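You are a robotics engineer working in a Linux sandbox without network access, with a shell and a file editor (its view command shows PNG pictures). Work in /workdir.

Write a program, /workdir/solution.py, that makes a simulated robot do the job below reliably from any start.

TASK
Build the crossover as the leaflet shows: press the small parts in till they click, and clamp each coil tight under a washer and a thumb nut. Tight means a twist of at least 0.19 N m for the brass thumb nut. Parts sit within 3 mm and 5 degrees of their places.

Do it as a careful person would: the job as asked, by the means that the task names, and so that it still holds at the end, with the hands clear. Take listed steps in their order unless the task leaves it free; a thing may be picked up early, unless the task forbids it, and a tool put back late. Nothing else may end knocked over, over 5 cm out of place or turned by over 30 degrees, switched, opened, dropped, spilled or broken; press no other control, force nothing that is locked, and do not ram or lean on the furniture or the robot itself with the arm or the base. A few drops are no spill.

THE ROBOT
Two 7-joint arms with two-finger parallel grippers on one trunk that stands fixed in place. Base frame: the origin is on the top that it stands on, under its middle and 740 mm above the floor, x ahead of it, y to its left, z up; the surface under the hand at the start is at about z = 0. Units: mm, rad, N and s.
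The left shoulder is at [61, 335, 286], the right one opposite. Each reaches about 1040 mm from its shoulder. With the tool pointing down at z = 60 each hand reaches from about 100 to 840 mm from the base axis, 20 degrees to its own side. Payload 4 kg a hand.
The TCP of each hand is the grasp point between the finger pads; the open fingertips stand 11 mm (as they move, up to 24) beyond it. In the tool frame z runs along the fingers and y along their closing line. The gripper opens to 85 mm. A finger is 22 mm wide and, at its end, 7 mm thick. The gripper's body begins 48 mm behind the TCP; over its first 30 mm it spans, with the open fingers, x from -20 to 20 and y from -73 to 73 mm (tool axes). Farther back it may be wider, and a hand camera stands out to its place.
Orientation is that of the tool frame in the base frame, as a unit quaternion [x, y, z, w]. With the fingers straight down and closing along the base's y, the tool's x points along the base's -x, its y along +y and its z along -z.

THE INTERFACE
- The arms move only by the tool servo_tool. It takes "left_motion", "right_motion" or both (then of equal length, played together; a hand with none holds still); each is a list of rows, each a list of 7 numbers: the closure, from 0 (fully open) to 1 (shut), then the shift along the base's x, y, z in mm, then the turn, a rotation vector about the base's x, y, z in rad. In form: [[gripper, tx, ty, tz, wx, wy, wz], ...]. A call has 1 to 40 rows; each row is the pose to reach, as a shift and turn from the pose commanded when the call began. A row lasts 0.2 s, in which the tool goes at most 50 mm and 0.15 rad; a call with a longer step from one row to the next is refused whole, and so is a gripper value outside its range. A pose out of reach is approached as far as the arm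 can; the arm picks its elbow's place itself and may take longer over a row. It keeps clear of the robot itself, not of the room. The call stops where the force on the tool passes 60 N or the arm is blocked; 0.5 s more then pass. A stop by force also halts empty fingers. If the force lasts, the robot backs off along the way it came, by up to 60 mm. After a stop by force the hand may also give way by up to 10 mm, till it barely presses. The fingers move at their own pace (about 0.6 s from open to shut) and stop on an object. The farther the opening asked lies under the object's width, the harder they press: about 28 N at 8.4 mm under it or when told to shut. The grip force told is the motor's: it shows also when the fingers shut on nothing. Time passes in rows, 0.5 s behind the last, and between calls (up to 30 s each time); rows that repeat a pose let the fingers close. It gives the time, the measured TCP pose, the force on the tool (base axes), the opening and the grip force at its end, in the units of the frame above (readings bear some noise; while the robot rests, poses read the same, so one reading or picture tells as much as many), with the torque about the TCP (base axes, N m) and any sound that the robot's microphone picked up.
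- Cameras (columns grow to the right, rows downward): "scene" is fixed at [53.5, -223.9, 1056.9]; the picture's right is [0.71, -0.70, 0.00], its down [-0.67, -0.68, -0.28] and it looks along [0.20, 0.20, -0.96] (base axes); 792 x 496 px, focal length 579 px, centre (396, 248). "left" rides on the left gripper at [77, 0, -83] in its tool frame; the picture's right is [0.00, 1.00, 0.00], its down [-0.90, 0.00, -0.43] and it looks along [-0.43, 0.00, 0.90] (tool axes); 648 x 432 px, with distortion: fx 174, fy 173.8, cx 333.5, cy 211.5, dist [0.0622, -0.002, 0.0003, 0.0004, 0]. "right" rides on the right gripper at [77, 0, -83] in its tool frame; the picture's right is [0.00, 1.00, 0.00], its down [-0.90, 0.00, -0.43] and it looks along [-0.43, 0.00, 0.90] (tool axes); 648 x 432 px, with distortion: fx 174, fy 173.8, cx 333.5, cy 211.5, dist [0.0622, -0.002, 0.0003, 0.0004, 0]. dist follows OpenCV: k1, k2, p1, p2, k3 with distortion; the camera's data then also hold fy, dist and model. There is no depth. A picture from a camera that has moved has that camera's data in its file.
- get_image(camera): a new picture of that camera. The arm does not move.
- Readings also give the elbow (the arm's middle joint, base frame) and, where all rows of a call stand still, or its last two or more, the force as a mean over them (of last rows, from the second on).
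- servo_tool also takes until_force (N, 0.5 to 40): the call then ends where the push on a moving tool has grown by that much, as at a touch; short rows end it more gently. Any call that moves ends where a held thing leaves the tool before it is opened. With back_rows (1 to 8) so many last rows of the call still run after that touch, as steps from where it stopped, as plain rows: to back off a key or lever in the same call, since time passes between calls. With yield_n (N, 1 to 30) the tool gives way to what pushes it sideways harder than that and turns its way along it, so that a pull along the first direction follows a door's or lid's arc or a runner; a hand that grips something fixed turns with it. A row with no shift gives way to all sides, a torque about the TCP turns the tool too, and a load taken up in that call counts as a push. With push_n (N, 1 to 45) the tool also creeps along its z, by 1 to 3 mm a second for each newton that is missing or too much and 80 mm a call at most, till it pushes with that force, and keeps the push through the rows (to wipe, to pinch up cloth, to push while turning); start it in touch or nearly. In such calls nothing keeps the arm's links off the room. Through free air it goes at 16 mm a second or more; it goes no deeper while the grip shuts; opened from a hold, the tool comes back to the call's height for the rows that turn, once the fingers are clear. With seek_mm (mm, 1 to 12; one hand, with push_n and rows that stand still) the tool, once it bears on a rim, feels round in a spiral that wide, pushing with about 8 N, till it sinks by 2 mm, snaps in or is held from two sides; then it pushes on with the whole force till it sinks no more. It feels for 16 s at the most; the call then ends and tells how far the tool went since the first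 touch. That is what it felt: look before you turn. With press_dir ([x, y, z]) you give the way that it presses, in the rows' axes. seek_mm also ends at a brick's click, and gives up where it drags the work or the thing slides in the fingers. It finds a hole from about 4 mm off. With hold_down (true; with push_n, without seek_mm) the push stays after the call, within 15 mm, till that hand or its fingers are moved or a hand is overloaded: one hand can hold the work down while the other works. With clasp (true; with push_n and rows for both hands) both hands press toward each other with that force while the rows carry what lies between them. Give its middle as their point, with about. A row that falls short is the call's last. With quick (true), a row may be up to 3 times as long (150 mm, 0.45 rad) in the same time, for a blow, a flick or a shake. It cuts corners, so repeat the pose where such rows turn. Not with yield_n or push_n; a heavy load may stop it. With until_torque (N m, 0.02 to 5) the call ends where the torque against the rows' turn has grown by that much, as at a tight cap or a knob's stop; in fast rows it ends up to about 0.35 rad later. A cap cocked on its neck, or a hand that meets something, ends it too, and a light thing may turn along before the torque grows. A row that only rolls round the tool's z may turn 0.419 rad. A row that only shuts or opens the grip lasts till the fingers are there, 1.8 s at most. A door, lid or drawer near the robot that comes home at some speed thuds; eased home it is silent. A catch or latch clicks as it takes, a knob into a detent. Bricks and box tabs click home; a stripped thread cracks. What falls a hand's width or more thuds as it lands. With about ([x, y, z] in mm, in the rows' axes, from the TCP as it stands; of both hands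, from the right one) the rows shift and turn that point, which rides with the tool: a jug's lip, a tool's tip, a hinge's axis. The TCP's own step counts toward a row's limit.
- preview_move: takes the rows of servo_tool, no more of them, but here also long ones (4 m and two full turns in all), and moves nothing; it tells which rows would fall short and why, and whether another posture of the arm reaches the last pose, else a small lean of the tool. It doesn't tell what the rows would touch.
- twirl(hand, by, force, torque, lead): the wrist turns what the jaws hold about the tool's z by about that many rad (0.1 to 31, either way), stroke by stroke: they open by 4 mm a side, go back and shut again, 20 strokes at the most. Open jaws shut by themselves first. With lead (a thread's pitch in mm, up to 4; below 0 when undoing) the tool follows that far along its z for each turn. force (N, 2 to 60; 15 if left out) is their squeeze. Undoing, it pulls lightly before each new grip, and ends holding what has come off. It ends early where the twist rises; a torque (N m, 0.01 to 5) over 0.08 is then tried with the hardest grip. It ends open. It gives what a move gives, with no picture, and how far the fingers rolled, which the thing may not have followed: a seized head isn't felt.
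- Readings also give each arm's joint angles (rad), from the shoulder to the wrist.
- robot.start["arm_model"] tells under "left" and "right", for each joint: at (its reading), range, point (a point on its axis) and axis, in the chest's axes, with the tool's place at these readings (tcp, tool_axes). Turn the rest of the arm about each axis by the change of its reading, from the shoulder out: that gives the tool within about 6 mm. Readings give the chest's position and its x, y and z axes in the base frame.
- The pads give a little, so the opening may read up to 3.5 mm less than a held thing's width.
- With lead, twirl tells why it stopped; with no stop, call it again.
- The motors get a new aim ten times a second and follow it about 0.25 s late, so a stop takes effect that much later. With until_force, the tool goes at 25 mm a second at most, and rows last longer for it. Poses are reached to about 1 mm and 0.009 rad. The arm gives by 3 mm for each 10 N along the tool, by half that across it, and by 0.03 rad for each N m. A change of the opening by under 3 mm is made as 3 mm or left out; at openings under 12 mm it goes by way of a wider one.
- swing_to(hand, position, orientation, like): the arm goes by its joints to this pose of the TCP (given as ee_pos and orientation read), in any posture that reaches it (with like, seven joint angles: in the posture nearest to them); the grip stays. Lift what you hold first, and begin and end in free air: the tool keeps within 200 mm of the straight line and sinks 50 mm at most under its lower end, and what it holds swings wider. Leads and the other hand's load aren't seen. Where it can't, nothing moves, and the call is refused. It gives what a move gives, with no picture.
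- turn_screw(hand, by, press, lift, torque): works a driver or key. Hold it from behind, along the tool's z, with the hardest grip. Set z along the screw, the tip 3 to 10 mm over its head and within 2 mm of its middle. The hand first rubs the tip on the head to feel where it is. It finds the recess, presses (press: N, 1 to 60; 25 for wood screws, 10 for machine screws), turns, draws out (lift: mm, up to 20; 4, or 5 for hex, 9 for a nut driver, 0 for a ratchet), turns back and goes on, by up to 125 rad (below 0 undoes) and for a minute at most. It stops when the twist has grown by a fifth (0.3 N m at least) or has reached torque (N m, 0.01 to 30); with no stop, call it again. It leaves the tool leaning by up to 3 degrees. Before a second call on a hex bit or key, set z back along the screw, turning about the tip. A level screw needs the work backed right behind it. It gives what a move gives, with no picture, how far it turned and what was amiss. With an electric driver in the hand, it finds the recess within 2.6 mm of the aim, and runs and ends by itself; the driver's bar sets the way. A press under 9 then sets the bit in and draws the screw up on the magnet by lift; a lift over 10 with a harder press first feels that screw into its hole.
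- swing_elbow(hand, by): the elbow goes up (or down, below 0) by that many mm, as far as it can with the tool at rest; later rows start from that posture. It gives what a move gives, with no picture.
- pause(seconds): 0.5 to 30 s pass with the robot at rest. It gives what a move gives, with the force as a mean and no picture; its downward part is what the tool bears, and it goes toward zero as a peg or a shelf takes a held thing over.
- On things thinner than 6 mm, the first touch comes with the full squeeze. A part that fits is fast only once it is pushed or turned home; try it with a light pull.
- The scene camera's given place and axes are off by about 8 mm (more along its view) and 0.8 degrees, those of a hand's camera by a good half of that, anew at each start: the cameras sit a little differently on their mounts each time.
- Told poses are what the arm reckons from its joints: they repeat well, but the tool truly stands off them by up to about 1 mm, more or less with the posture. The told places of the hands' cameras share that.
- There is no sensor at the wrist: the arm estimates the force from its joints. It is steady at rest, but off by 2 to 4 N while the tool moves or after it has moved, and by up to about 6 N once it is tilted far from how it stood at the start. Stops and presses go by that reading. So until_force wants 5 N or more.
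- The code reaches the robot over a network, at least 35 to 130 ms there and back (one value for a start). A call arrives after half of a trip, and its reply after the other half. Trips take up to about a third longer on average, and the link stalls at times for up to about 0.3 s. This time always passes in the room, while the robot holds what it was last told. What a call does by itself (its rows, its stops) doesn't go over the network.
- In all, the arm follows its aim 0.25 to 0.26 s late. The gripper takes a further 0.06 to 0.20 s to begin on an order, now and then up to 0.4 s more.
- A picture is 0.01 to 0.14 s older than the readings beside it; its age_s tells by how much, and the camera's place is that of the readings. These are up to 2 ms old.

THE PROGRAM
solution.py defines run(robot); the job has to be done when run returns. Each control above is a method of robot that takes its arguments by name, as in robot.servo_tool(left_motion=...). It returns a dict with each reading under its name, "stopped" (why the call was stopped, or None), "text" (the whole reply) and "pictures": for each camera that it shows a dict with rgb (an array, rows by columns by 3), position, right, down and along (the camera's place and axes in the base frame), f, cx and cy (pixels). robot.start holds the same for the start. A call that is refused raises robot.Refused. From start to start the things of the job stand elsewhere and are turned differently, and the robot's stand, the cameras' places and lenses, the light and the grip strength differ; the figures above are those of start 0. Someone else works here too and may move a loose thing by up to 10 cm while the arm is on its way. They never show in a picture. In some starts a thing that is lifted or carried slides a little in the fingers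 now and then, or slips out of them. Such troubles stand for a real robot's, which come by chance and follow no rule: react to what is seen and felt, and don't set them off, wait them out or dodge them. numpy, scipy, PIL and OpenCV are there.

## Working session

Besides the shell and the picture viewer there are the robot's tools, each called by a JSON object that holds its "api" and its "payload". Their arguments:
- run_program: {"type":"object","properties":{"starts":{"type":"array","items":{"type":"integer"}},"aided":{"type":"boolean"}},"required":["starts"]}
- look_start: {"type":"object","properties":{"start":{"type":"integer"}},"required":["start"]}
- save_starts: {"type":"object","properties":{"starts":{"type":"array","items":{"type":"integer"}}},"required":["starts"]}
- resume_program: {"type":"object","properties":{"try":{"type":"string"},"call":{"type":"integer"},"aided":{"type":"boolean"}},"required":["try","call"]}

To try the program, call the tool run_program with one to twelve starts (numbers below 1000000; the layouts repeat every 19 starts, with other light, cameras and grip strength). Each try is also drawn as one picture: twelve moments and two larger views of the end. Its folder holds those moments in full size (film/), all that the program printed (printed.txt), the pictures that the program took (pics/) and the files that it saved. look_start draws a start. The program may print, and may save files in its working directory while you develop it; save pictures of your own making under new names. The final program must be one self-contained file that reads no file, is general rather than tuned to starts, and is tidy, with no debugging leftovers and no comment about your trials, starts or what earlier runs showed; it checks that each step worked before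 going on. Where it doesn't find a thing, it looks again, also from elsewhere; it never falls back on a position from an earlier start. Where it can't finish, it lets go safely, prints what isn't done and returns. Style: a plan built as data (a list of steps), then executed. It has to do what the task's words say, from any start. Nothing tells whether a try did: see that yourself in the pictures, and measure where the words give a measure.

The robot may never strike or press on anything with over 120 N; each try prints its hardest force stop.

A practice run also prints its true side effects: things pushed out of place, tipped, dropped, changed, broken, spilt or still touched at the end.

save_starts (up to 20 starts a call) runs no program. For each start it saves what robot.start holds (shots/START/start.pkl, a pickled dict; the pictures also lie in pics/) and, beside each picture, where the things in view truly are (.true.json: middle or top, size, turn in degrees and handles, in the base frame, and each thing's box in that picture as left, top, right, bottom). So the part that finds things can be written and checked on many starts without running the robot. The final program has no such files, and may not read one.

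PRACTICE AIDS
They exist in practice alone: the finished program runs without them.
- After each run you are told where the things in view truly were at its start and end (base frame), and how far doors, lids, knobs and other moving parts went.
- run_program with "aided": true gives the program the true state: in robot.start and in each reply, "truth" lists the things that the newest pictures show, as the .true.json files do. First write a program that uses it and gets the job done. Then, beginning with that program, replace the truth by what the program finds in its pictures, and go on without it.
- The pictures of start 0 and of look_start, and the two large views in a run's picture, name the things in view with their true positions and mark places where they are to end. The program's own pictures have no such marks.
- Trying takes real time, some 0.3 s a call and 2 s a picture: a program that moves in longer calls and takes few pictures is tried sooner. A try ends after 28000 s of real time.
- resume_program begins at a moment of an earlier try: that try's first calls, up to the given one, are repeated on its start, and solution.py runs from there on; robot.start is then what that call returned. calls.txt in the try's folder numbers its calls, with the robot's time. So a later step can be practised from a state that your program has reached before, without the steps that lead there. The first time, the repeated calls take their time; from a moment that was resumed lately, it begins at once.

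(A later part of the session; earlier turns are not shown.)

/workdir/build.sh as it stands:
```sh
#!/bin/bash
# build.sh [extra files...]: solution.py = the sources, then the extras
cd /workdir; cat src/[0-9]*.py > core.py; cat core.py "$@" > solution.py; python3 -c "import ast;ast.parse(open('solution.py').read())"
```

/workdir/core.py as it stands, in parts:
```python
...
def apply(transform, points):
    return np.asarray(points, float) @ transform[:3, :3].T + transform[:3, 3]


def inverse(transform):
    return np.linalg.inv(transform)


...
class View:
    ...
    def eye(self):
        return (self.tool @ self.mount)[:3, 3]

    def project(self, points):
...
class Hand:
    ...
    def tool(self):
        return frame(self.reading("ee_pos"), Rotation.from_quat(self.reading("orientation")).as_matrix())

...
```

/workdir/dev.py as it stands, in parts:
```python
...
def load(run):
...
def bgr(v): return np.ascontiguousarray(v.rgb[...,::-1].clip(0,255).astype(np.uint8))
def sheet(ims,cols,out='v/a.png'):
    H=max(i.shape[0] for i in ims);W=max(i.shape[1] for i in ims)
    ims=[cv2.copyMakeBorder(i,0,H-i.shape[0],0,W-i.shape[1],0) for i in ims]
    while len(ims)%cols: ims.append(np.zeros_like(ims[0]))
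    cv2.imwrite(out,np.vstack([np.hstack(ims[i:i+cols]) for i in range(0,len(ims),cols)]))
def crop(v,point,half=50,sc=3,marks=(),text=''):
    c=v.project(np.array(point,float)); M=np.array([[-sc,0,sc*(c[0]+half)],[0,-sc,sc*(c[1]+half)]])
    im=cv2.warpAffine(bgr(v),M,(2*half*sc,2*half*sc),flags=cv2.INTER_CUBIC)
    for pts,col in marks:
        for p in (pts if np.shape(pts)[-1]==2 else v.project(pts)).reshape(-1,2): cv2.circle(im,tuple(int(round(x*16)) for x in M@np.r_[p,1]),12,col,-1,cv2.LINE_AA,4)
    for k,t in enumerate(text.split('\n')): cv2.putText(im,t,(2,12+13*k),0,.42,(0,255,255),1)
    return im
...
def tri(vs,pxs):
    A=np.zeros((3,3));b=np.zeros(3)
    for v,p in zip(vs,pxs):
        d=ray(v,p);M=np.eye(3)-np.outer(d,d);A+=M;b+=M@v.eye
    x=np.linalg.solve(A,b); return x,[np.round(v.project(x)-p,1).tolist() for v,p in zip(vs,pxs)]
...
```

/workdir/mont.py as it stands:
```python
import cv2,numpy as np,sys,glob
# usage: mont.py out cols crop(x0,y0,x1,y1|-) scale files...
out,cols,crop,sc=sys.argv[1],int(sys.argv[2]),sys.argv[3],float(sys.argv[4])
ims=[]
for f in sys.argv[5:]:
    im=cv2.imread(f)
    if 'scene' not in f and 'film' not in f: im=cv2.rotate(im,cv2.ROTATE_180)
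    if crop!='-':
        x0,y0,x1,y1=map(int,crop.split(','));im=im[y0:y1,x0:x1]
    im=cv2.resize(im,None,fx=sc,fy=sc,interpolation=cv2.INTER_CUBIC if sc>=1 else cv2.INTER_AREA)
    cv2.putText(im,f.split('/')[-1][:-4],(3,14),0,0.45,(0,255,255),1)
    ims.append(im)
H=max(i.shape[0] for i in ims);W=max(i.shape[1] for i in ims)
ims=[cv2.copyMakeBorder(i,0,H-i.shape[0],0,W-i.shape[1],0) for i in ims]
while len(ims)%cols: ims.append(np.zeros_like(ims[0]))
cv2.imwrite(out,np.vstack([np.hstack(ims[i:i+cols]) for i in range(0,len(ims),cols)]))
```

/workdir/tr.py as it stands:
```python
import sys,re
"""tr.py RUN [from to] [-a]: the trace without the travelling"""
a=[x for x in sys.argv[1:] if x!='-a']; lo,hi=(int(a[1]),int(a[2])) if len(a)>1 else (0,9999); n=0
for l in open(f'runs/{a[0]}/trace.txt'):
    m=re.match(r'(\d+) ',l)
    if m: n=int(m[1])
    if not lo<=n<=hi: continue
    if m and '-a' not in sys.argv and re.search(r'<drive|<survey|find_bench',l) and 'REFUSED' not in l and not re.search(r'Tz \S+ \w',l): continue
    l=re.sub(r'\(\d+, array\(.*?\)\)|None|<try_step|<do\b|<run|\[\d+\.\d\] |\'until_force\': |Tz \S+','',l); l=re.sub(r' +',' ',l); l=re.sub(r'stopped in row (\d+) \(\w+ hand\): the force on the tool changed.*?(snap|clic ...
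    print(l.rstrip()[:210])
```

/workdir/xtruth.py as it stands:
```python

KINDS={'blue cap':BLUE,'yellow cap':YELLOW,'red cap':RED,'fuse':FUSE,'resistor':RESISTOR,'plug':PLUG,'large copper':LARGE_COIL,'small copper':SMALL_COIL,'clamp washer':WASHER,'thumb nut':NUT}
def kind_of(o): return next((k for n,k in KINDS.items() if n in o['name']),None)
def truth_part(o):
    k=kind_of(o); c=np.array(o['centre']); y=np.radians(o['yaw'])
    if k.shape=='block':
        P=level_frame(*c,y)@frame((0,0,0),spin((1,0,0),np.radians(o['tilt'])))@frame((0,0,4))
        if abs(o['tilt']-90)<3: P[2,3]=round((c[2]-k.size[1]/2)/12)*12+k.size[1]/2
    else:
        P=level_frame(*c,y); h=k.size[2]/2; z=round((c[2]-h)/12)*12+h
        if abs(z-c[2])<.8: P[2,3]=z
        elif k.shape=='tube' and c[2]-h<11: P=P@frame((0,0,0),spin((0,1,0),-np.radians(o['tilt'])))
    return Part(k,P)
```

View /workdir/v/m.png

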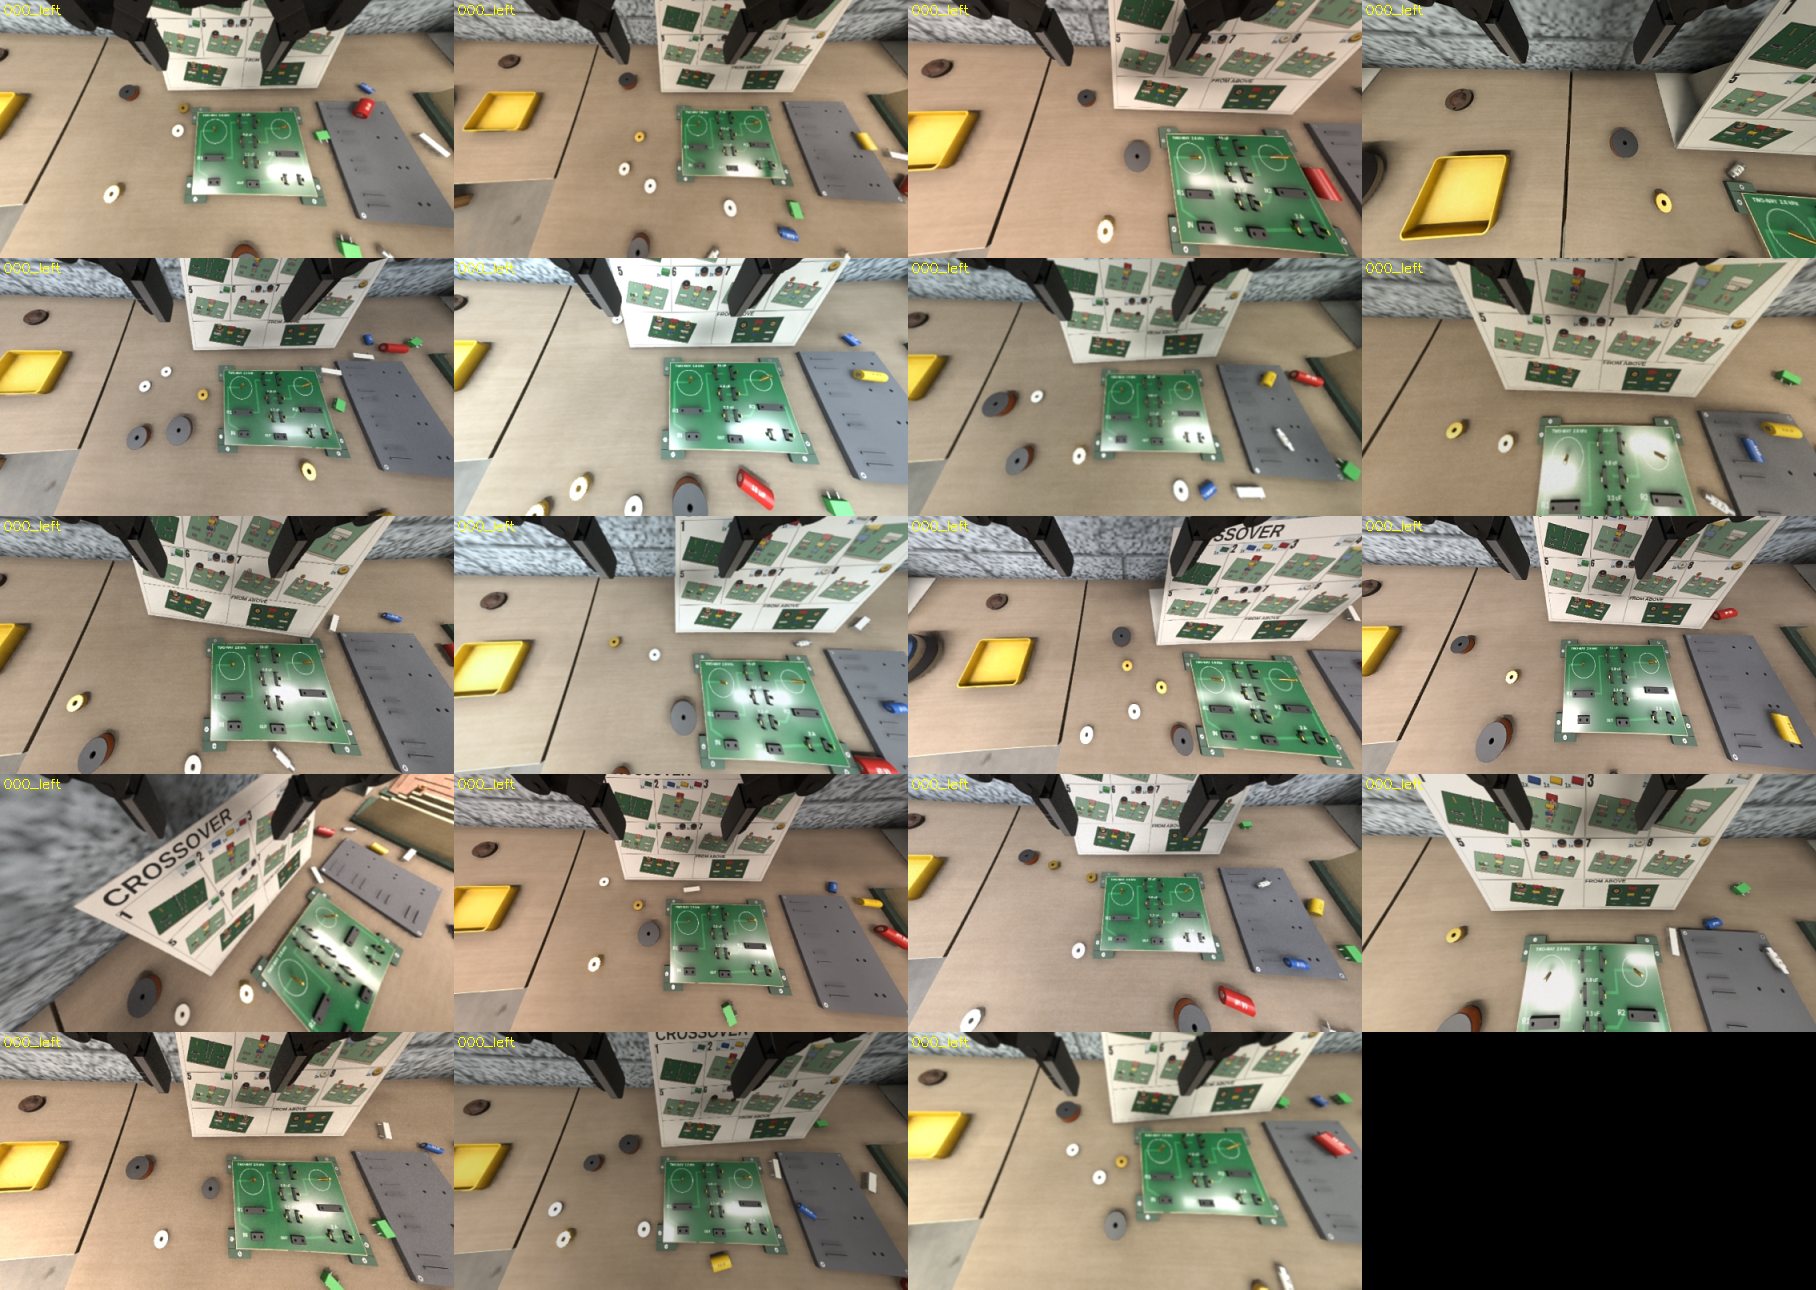

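```bash
cd /workdir && P=runs/041_start116/pics; ls $P/3[3-9]*png | tr '\n' ' '; F=$(ls $P/3[4-7]?_left.png | sed -n 2,10p); python3 mont.py v/m116.png 3 - 0.75 $F
```

```text
runs/041_start116/pics/335_left.png runs/041_start116/pics/337_left.png runs/041_start116/pics/339_left.png runs/041_start116/pics/341_left.png runs/041_start116/pics/343_left.png runs/041_start116/pics/347_left.png runs/041_start116/pics/356_left.png runs/041_start116/pics/366_left.png runs/041_start116/pics/375_left.png runs/041_start116/pics/384_left.png runs/041_start116/pics/393_left.png runs/041_start116/pics/396_left.png runs/041_start116/pics/398_left.png 
```

```bash
cd /workdir && ls runs/041_start116/pics/*.png | wc -l; grep -n -E '^ *34[3-9]|^ *35[0-2]' runs/041_start116/calls.txt | cut -c1-160; ls runs/041_start116/pics/*.png | xargs -n1 basename | sort -n | sed -n 45,75p | tr '\n' ' '; cat dev.py
```

```text
390
343:343 652.8 s servo_tool
344:344 653.8 s servo_tool
345:345 655.6 s swing_to
346:346 657.5 s swing_to
347:347 658.9 s servo_tool
348:348 658.9 s get_image
349:349 660.2 s swing_to
350:350 660.2 s get_image
351:351 661.9 s swing_to
352:352 661.9 s get_image
327_left.png 335_left.png 337_left.png 339_left.png 341_left.png 343_left.png 347_left.png 356_left.png 366_left.png 375_left.png 384_left.png 393_left.png 396_left.png 398_left.png 400_left.png 402_left.png 404_left.png 406_left.png 408_left.png 410_left.png 412_left.png 416_left.png 418_left.png 420_left.png 422_left.png 427_right.png 429_right.png 431_right.png 433_right.png 439_left.png 442_left.png import pickle,cv2,numpy as np,json,glob,sys,os
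import core
from core import *
np.set_printoptions(suppress=True,linewidth=180,precision=2)
exec(open('/workdir/xtruth.py').read())
KIND={s.kind.name:s.kind for s in PLAN}
def load(run):
    L=pickle.load(open(f'/workdir/runs/{run}/log.pkl','rb'))
    files=[f for f in sorted(glob.glob(f'/workdir/runs/{run}/pics/*.png'),key=lambda f:int(os.path.basename(f).split('_')[0])) if not os.path.basename(f).startswith('000')]
    files=files[len(files)-len(L['views']):]
    vs=[]
    for d,f in zip(L['views'],files):
        assert d['hand'] in f,(d['hand'],f)
        v=View.__new__(View); v.__dict__.update(d); v.file=f; v.rgb=np.ascontiguousarray(cv2.imread(f)[...,::-1]); v.mount=L['cal'][d['hand']][0]; v.board=L['cal'][d['hand']][1]; vs.append(v)
    for h in ('left','right'):
        b=bench_colour([v for v in vs if v.hand==h and v.caller=='calibrate_hand'] or [v for v in vs if v.hand==h],L['cal'][h][1])
        for v in vs:
            if v.hand==h: v.bench=b
    return L,vs
def bgr(v): return np.ascontiguousarray(v.rgb[...,::-1].clip(0,255).astype(np.uint8))
def sheet(ims,cols,out='v/a.png'):
    H=max(i.shape[0] for i in ims);W=max(i.shape[1] for i in ims)
    ims=[cv2.copyMakeBorder(i,0,H-i.shape[0],0,W-i.shape[1],0) for i in ims]
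    while len(ims)%cols: ims.append(np.zeros_like(ims[0]))
    cv2.imwrite(out,np.vstack([np.hstack(ims[i:i+cols]) for i in range(0,len(ims),cols)]))
def crop(v,point,half=50,sc=3,marks=(),text=''):
    c=v.project(np.array(point,float)); M=np.array([[-sc,0,sc*(c[0]+half)],[0,-sc,sc*(c[1]+half)]])
    im=cv2.warpAffine(bgr(v),M,(2*half*sc,2*half*sc),flags=cv2.INTER_CUBIC)
    for pts,col in marks:
        for p in (pts if np.shape(pts)[-1]==2 else v.project(pts)).reshape(-1,2): cv2.circle(im,tuple(int(round(x*16)) for x in M@np.r_[p,1]),12,col,-1,cv2.LINE_AA,4)
    for k,t in enumerate(text.split('\n')): cv2.putText(im,t,(2,12+13*k),0,.42,(0,255,255),1)
    return im
def ray(v,px):
    K=np.array([[v.focal[0],0,v.centre[0]],[0,v.focal[1],v.centre[1]],[0,0,1]])
    u=cv2.undistortPointsIter(np.array([[px]],float),K,v.dist,None,None,(3,50,1e-9))[0,0]
    d=(v.tool@v.mount)[:3,:3]@np.r_[u,1]; return d/np.linalg.norm(d)
def tri(vs,pxs):
    A=np.zeros((3,3));b=np.zeros(3)
    for v,p in zip(vs,pxs):
        d=ray(v,p);M=np.eye(3)-np.outer(d,d);A+=M;b+=M@v.eye
    x=np.linalg.solve(A,b); return x,[np.round(v.project(x)-p,1).tolist() for v,p in zip(vs,pxs)]
RUNS=sorted([os.path.basename(p) for p in glob.glob('/workdir/runs/02[23]_start*') if p[-11:]!='022_start12'],key=lambda r:int(r.split('start')[1]))
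def truths(v): return v.truth['things'] if isinstance(v.truth,dict) else v.truth or []
def true_parts(vs):
    out=[]
    for v in vs:
        for o in truths(v):
            if kind_of(o):
                p=truth_part(o)
                if all(np.linalg.norm(q.middle-p.middle)>6 for q in out): out.append(p)
    return out
def world_of(L):
    w=World(L['cal']['left'][1]); w.leaflet,w.leaflet_half=L['leaflet'],LEAFLET_HALF+3; return w
COLS=[(120,120,120),(0,0,255),(0,170,0),(255,0,0),(0,160,255),(200,0,200),(160,160,0),(0,0,0)]
def scatter(sets,xr,yr,label='',size=600):
    im=np.full((size,size,3),255,np.uint8); f=lambda x,y:(int((x-xr[0])/(xr[1]-xr[0])*size),int((yr[1]-y)/(yr[1]-yr[0])*size))
    st=lambda r:0.1 if r[1]-r[0]<1.6 else 0.5
    for x in np.arange(np.ceil(xr[0]/st(xr))*st(xr),xr[1],st(xr)): cv2.line(im,f(x,yr[0]),f(x,yr[1]),(225,)*3); cv2.putText(im,f'{x:.1f}',(f(x,0)[0]-10,size-4),0,.4,0)
    for y in np.arange(np.ceil(yr[0]/st(yr))*st(yr),yr[1],st(yr)): cv2.line(im,f(xr[0],y),f(xr[1],y),(225,)*3); cv2.putText(im,f'{y:.1f}',(2,f(0,y)[1]+4),0,.4,0)
    for i,(k,x,y) in enumerate(sets):
        for a,b in zip(x,y): cv2.circle(im,f(a,b),1,COLS[i],-1)
    for i,(k,x,y) in enumerate(sets): cv2.putText(im,k,(size-130,16+14*i),0,.45,COLS[i])
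    cv2.putText(im,label,(40,14),0,.5,0); return im
```

```bash
cd /workdir && cat > t74.py <<'E'
from dev import *
L,vs=load(sys.argv[1]); lo,hi=int(sys.argv[2]),int(sys.argv[3]); ims=[]
for v in [v for v in vs if lo<=v.call<=hi][:int(sys.argv[4]) if len(sys.argv)>4 else 9]:
    im=cv2.rotate(bgr(v),cv2.ROTATE_180); cv2.putText(im,f'{v.call} {v.eye.round(0)}',(3,14),0,.45,(0,255,255),1); ims.append(im)
sheet(ims,3,'v/a.png'); print(L['leaflet'][:3,3],L['cal']['left'][1][:3,3])
E
./build.sh; python3 t74.py 041_start116 346 356 6
```

```text
[626.96 151.67   0.21] [389.86 119.33   0.21]
```

View /workdir/v/a.png

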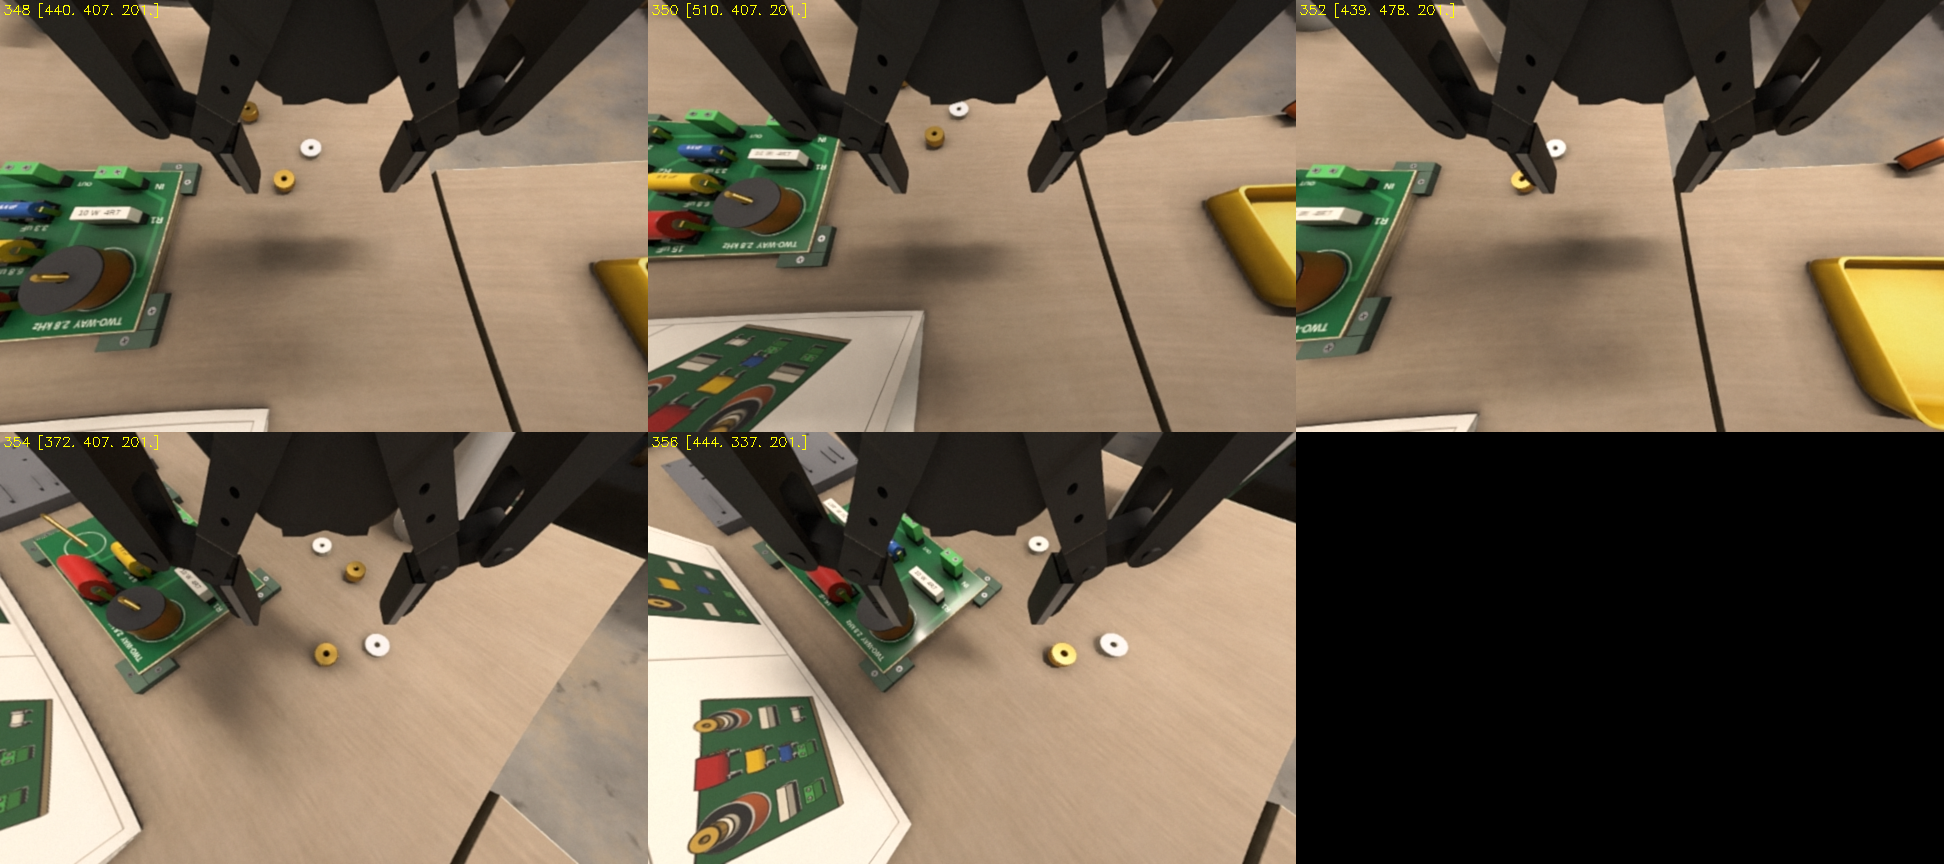

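```bash
cd /workdir && cat > t75.py <<'E'
from dev import *
L,vs=load(sys.argv[1]); lo,hi=int(sys.argv[2]),int(sys.argv[3]); ims=[]
for v in [v for v in vs if lo<=v.call<=hi and eval(sys.argv[4])][:12]:
    im=cv2.rotate(bgr(v),cv2.ROTATE_180); cv2.putText(im,f'{v.call} {v.eye.round(0)}',(3,14),0,.45,(0,255,255),1); ims.append(im)
sheet(ims,3,'v/a.png'); print(len(ims))
E
python3 t75.py 041_start116 357 540 'v.eye[0]>520 and v.eye[1]>300'
```

```text
3
```

View /workdir/v/a.png

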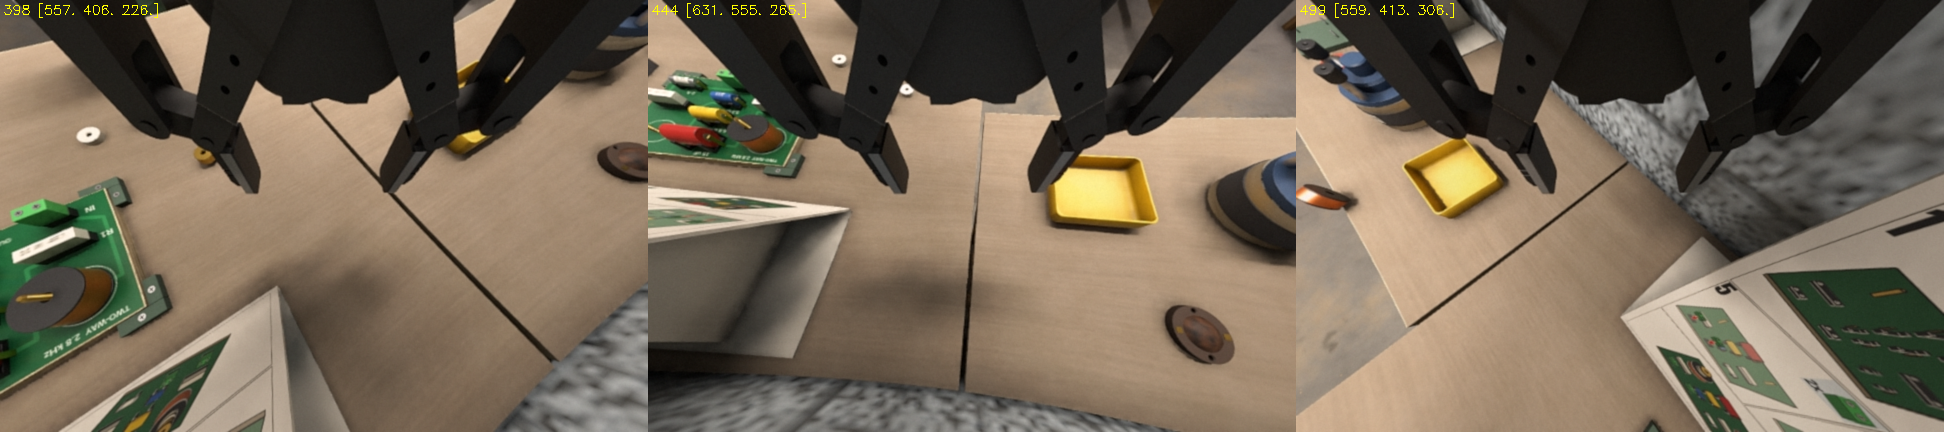

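```bash
cd /workdir && python3 t75.py 041_start116 357 540 'v.eye[0]<260 and v.eye[1]>100'
```

```text
10
```

View /workdir/v/a.png

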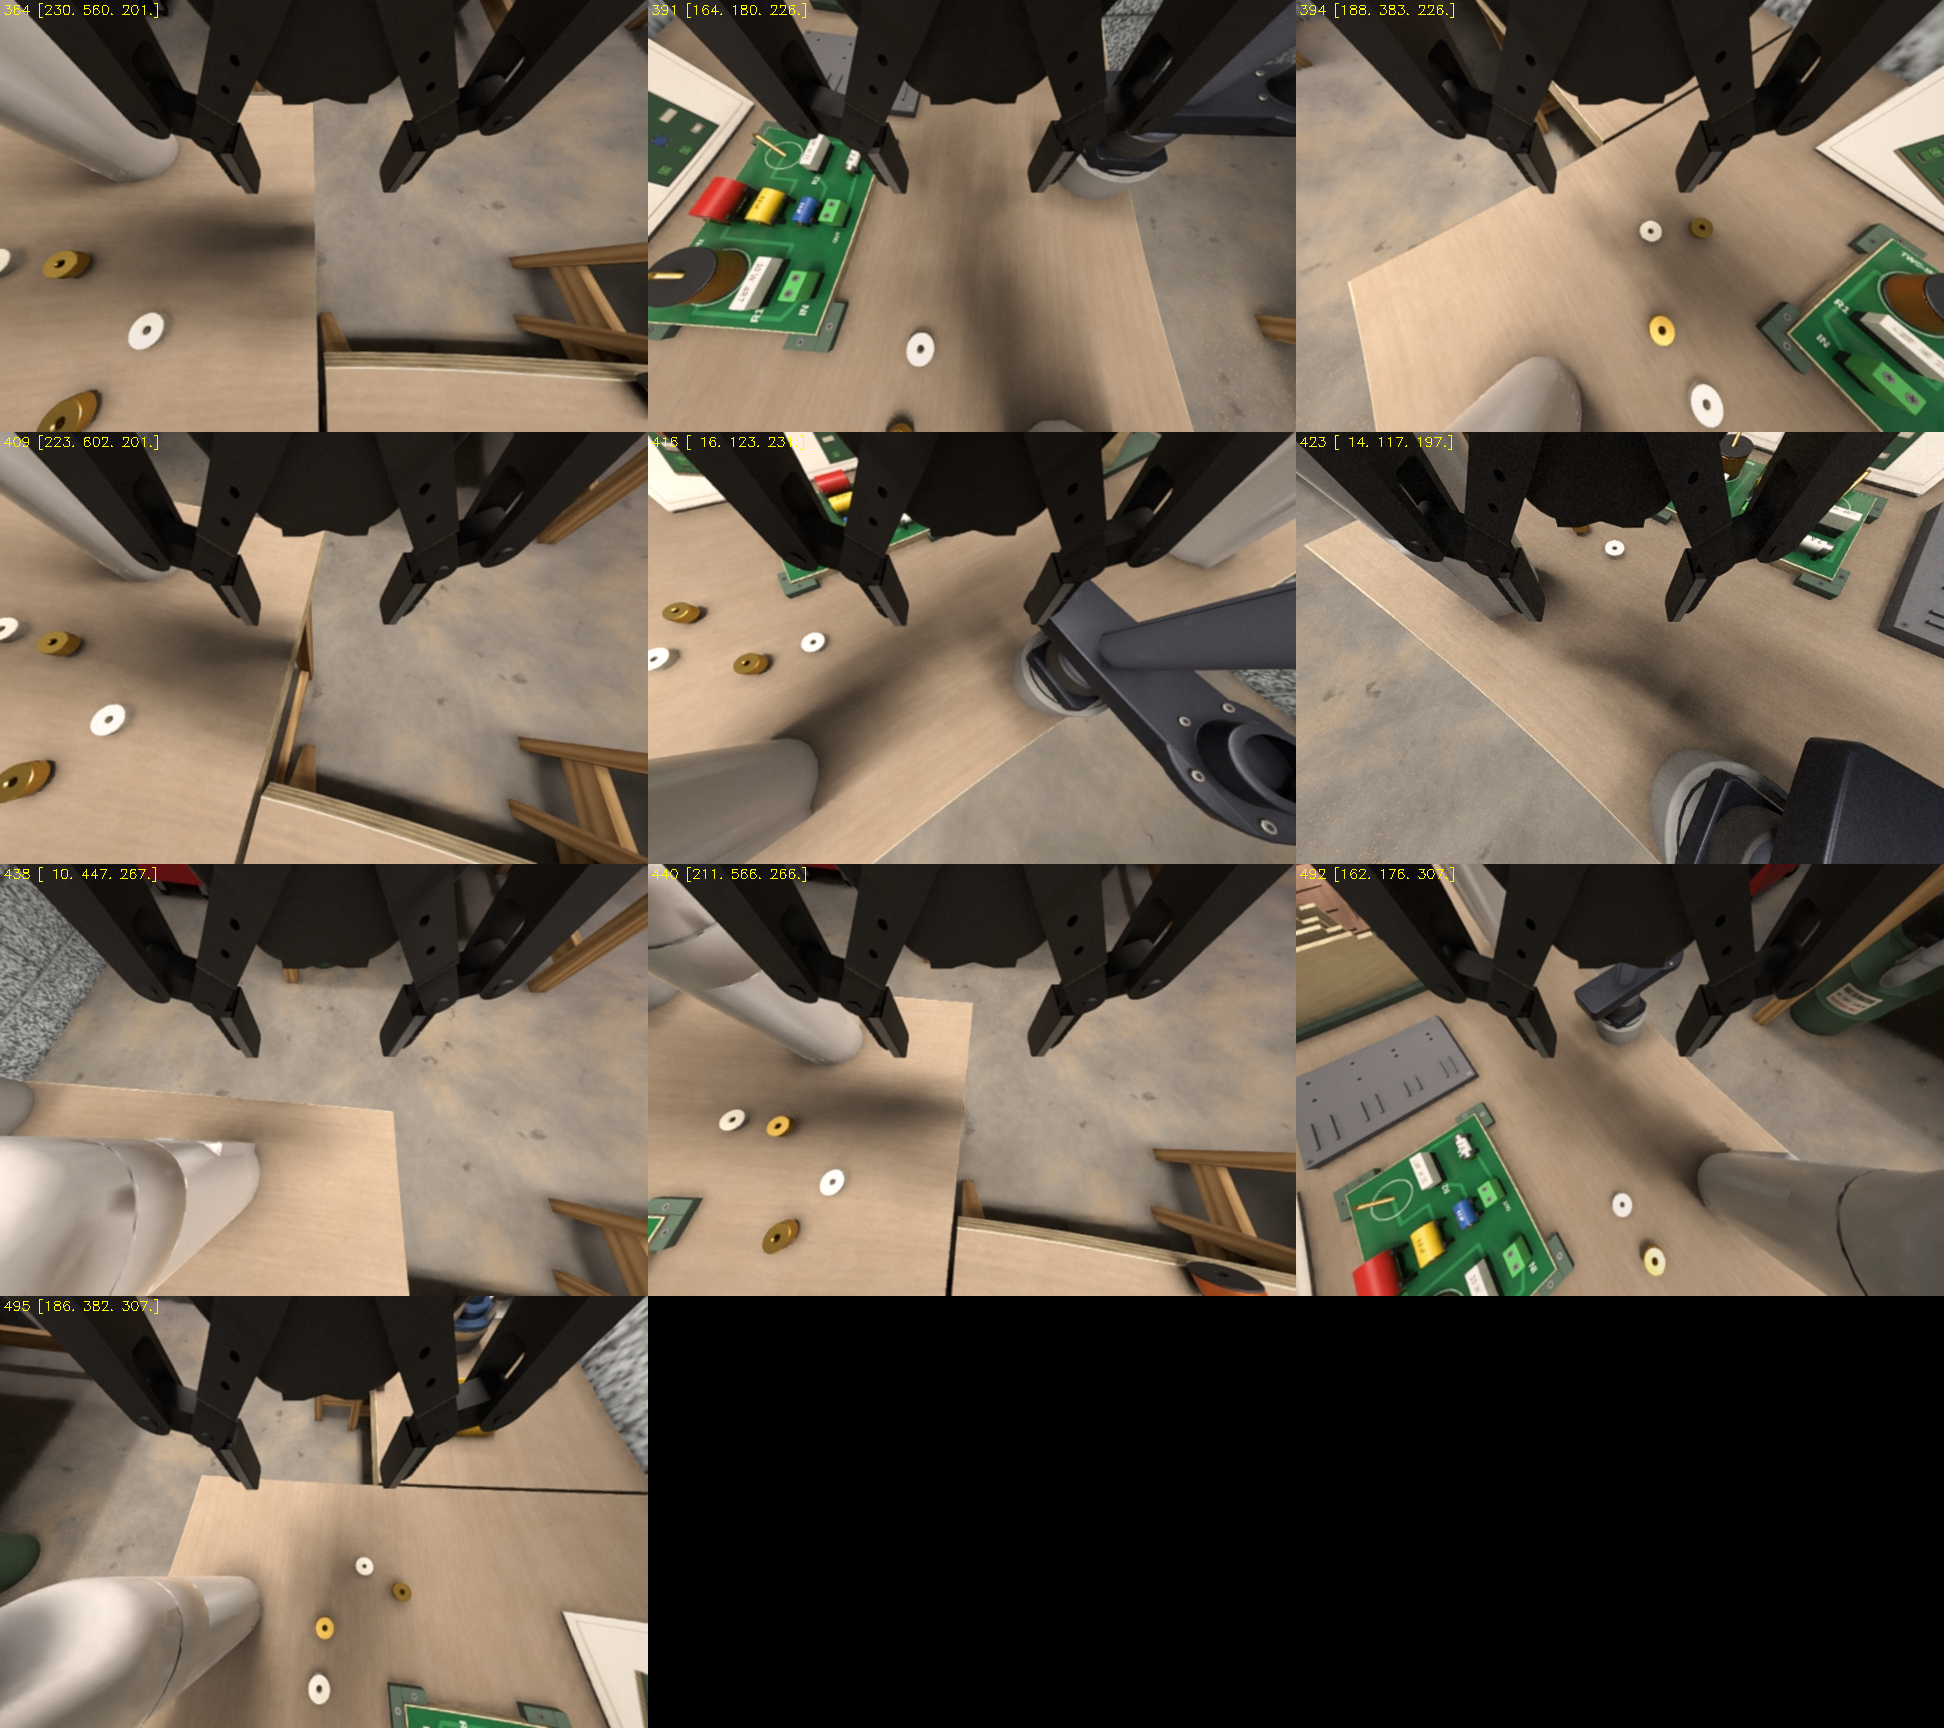

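```bash
cd /workdir && cat > t76.py <<'E'
from dev import *
L,vs=load('041_start116'); V={v.call:v for v in vs}
f=lambda x,y:np.array([647-x,431-y],float)
p,e=tri([V[499],V[352],V[440]],[f(1325-1296,197),f(1922-1296,153),f(1228-648,1280-864)]); print(p,e,apply(inverse(L['cal']['left'][1]),p))
ims=[]
for v in vs:
    c=v.project(p)
    if 20<c[0]<628 and 20<c[1]<412 and (p-v.eye)@(v.tool@v.mount)[:3,2]>0 and v.call<520: ims.append(crop(v,p,50,2,text=f'{v.call} {v.hand}'))
print(len(ims)); sheet(ims[:48],8)
E
python3 t76.py
```

```text
[301.51 835.78  11.21] [[-0.2, -1.1], [-7.3, -0.2], [4.1, 3.2]] [-716.14  -90.81   11.  ]
15
```

View /workdir/v/a.png

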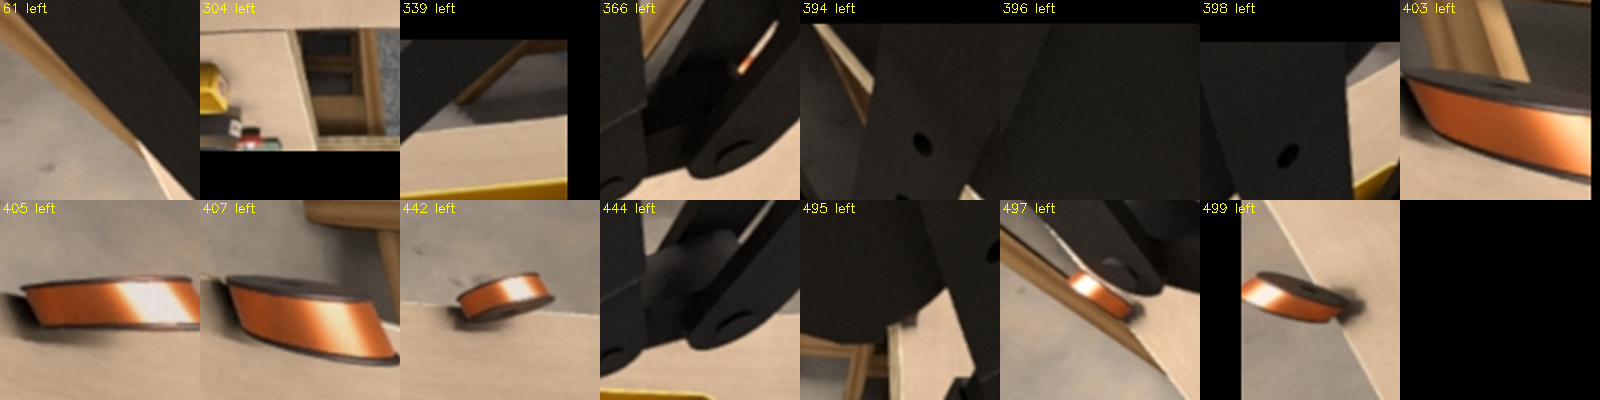

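```bash
cd /workdir && n=$(grep -E '^-- 12' runs/041_start123/trace.txt | sed 's/.*call //'); python3 tr.py 041_start123 $n 9999 | cut -c1-190 | head -120
```

```text
445 816.6 r set_opening<let_go<slide_on<make_move -> [383.6 -12.4 55.9 -2.35 0. 0. ] j7 -0.0 w 36.3 F [1.3, 0.3, 1.2]
-- 12 thumb nut t=817 view 69 call 445
446 818.1 r rise<free_hands -> [383.6 -11.9 105.4 -2.35 -0. 0. ] j7 -0.0 w 36.3 F [1.4, -0.1, 1.0]
 pick left at [190. 60. 8.] yaw/tilt [-2.35 0. ] w 26 gap 7.0 rank 5.0 rest
 UPDATE 1 0.6s 204MB []
454 835.0 l go<pick<make_move -> [189. 59.9 55.5 -2.36 -0. 0. ] j7 -1.9 w 40.3 F [-0.5, -1.1, -0.4]
455 837.0 l feel_to<pick {10} -> [189.1 59.9 28. -2.36 -0. 0. ] j7 -1.9 w 40.3 F [-1.2, 0.5, 0.1]
456 838.1 l set_opening<grips<pick -> [189.1 60. 28.1 -2.36 -0. 0. ] j7 -1.9 w 25.6 F [-1.2, 0.4, 0.4]
457 839.5 l rise<pick<make_move -> [189.6 60. 64.5 -2.36 -0. 0. ] j7 -1.9 w 25.6 F [-1.0, -0.2, -2.9]
459 841.0 l swing<drive<carry<over_seat -> [189.5 60.1 100.6 -2.36 -0. 0. ] j7 -1.9 w 0.0 F [-0.3, -0.6, -0.2] stopped (left hand): the held thing left the tool; the commanded pose is now th
TROUBLE the thumb nut slipped out of the fingers
461 844.2 l set_opening<look_over<look_round<searches -> [141. 11.7 104.9 -2.35 -0.1 -0. ] j7 -2.3 w 84.8 F [0.5, 0.7, -0.6]
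 UPDATE 5 1.2s 204MB [] {'thumb nut': 1}
 LEADS thumb nut [[43.0, -95.0, 11.0]] 1s
 INSPECT thumb nut 5 0.73 [ 43. -95. 8.] [-0. 0. 1.] 1s
 pick left at [245. 27. 8.] yaw/tilt [0.01 0. ] w 26 gap 6.5 rank 3.1 rest
 UPDATE 1 0.8s 204MB ['thumb nut']
486 883.4 l go<pick<make_move -> [233.4 27.1 55.8 0.01 0. 0. ] j7 2.1 w 39.9 F [-0.5, -0.9, 0.7]
487 885.4 l feel_to<pick {10} -> [233.6 26.5 27.7 0.01 0. 0. ] j7 2.1 w 39.9 F [-2.2, -0.3, 0.7]
488 886.5 l set_opening<grips<pick -> [233.5 26.6 27.6 0.01 0. 0. ] j7 2.1 w 26.5 F [-2.1, -0.3, 0.9]
489 887.7 l rise<pick<make_move -> [233.5 26.7 64. 0.01 -0. 0. ] j7 2.1 w 26.5 F [-0.2, -0.1, 0.0]
 CARRIED thumb nut [0. 0. 0.]
494 896.2 l go<over_seat<feel_in -> [382.7 145.3 84.8 2.36 0. 0. ] j7 0.3 w 26.5 F [-1.4, -0.3, 0.3]
 GOAL thumb nut [382.93, 145.07, 73.54, 2.36, 0.0, 0.0]
495 897.8 l feel_to<feel_in<screw_on {10} -> [382.8 145.1 80.4 2.36 0. 0. ] j7 0.3 w 26.0 F [-1.0, 0.7, 0.1] TOUCH
496 899.2 l feel_to<feel_in<screw_on {10} -> [383. 145.1 80.3 2.36 -0. 0. ] j7 0.3 w 26.0 F [-0.2, 0.9, -1.1] TOUCH
497 900.1 l set_opening<let_go<screw_on<make_move -> [383. 145.1 80.2 2.36 -0. 0. ] j7 0.3 w 34.9 F [0.2, 0.6, -1.9]
498 900.8 l go<screw_on<make_move -> [378.1 150.1 80.1 2.36 -0. 0. ] j7 0.3 w 34.9 F [-0.7, 0.2, -0.7]
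499 903.2 l screw_on<make_move -> [378.1 150.1 80.1 2.36 -0. 0. ] j7 0.3 w 0.0 F [-0.6, 0.3, -0.8] the jaws are shut, and hold nothing {'fingers rolled': 0.0, 'strokes': 0}
TROUBLE the thumb nut has come off its stud
500 904.3 l rise<free_hands -> [377.3 150.3 104.9 2.36 -0. 0. ] j7 0.3 w 35.9 F [-2.0, 0.3, -0.2]
502 906.9 l set_opening<look_over<look_round<searches -> [328.7 198.6 104.8 2.36 -0.1 -0. ] j7 0.4 w 85.3 F [0.7, 0.1, -1.2]
 UPDATE 5 1.6s 204MB [] {'thumb nut': 1}
 LEADS thumb nut [[-107.0, 1.0, 15.0], [61.0, 19.0, 25.0]] 2s
 INSPECT thumb nut 5 0.97 awk [-107. 1. 20.] [-0. -0. -1.] 1s
 pick right at [341. 177. 20.] yaw/tilt [-3.28 0.6 ] w 26 gap -1.2 rank -7.4 rest [210. 30.]
 UPDATE 1 0.6s 204MB []
529 977.5 r go<pick<make_move -> [345.3 176.9 74.4 3. 0.6 0. ] j7 -0.8 w 31.5 F [0.8, 1.5, 0.6]
530 979.7 r feel_to<pick {10} -> [346. 177.1 49.4 3. 0.6 0. ] j7 -0.8 w 31.5 F [0.4, 1.1, 6.0]
531 980.4 r feel_to<pick<make_move -> [346. 177. 49.4 3. 0.6 0. ] j7 -0.8 w 31.5 F [0.1, 1.6, 2.1]
532 981.1 r feel_to<pick {10} -> [346.2 177.1 49.2 3. 0.6 0. ] j7 -0.8 w 31.5 F [0.6, 2.0, 5.4]
533 981.9 r feel_to<pick<make_move -> [346.3 177. 49.2 3. 0.6 0. ] j7 -0.8 w 31.5 F [0.1, 2.0, 2.0]
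TROUBLE the fingers met something on the way down to the thumb nut
534 983.4 r rise<free_hands -> [346.3 176.4 105. 3. 0.6 0. ] j7 -0.9 w 31.5 F [0.2, 0.9, 0.4]
 UPDATE 5 1.3s 204MB [] {'thumb nut': 1}
 LEADS thumb nut [[-107.0, 1.0, 20.0]] 2s
 INSPECT thumb nut 5 0.95 awk [-107. 1. 20.] [ 0. 0. -1.] 1s
 pick left at [341. 177. 20.] yaw/tilt [-3.46 0.6 ] w 26 gap -1.3 rank -6.5 rest [210. 30.]
 UPDATE 1 0.6s 204MB []
552 1042.7 l go<pick<make_move -> [348.7 174.3 74.4 2.82 0.6 0. ] j7 -0.1 w 31.3 F [-1.9, -0.1, -0.7]
553 1045.0 l feel_to<pick {10} -> [348.4 174.3 49.9 2.82 0.6 0. ] j7 -0.1 w 31.3 F [-2.8, -1.1, 0.3] TOUCH
554 1045.7 l feel_to<pick {10} -> [349.8 174.6 48.7 2.83 0.61 0. ] j7 -0.1 w 31.5 F [-1.5, -2.8, 5.5]
555 1046.5 l feel_to<pick<make_move -> [349.8 174.6 48.8 2.83 0.61 -0. ] j7 -0.1 w 31.3 F [-2.7, -2.3, 0.3]
TROUBLE the fingers met something on the way down to the thumb nut
556 1048.0 l rise<free_hands -> [350. 174.9 105.3 2.83 0.6 -0. ] j7 -0.1 w 31.3 F [-3.1, -0.1, 0.2]
558 1054.1 l set_opening<look_over<look_round<searches -> [280.7 145.1 104.9 -2.65 -0.1 -0. ] j7 -1.4 w 85.3 F [0.3, 0.9, -0.9]
 UPDATE 5 1.3s 204MB [] {'thumb nut': 1}
 LEADS thumb nut [[-106.0, 1.0, 20.0]] 1s
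 INSPECT thumb nut 5 0.99 awk [-107. 1. 20.] [-0. -0. -1.] 1s
 pick right at [341. 177. 20.] yaw/tilt [0.02 0.6 ] w 26 gap -1.2 rank -7.3 rest [210. 30.]
 UPDATE 1 0.6s 204MB []
575 1107.3 r go<pick<make_move -> [329.4 176.2 74.5 0.02 0.6 -0. ] j7 1.1 w 40.3 F [1.4, -0.8, 2.1]
576 1109.3 r feel_to<pick {10} -> [329.2 176.9 46.6 0.02 0.6 -0. ] j7 1.0 w 40.7 F [2.3, -1.8, 3.2]
577 1110.4 r set_opening<grips<pick -> [328.3 178.2 48.8 0.02 0.6 0. ] j7 1.0 w 0.0 F [0.4, -0.6, 6.0]
578 1111.5 r set_opening<pick<make_move -> [329.7 176.8 46.3 0.02 0.6 0. ] j7 1.0 w 39.9 F [2.1, -1.0, 2.2]
TROUBLE the fingers didn't get the thumb nut squarely
579 1113.1 r rise<free_hands -> [329.9 176.8 104.9 0.02 0.6 0. ] j7 1.1 w 39.9 F [1.4, -1.2, 1.3]
 UPDATE 5 1.3s 204MB [] {'thumb nut': 1}
 LEADS thumb nut [[-109.0, 6.0, 20.0]] 2s
 INSPECT thumb nut 5 0.93 awk [-109. 6. 20.] [-0. 0. -1.] 1s
 pick left at [345. 180. 20.] yaw/tilt [-1.49 0.75] w 26 gap 0.9 rank -4.9 rest [210. 30.]
 UPDATE 1 0.6s 204MB []
598 1174.7 l go<pick<make_move -> [344. 198.7 73.2 -1.49 0.75 -0. ] j7 -0.1 w 31.3 F [0.5, -0.4, -0.4]
599 1176.6 l feel_to<pick {10} -> [343.8 198.8 44.8 -1.49 0.75 -0. ] j7 0.1 w 31.3 F [1.8, 0.0, -1.3]
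600 1177.8 l set_opening<grips<pick -> [343.7 198.7 45.1 -1.49 0.75 -0. ] j7 0.1 w 0.0 F [1.1, -0.7, -2.1]
601 1178.9 l set_opening<pick<make_move -> [343.7 198.8 45.1 -1.49 0.75 -0. ] j7 0.1 w 30.9 F [1.2, -0.8, -2.2]
TROUBLE the fingers didn't get the thumb nut squarely
602 1180.5 l rise<free_hands<stand_clear -> [343.5 199.2 105.7 -1.49 0.75 -0. ] j7 -0.2 w 30.9 F [0.4, 0.6, -1.1]
```

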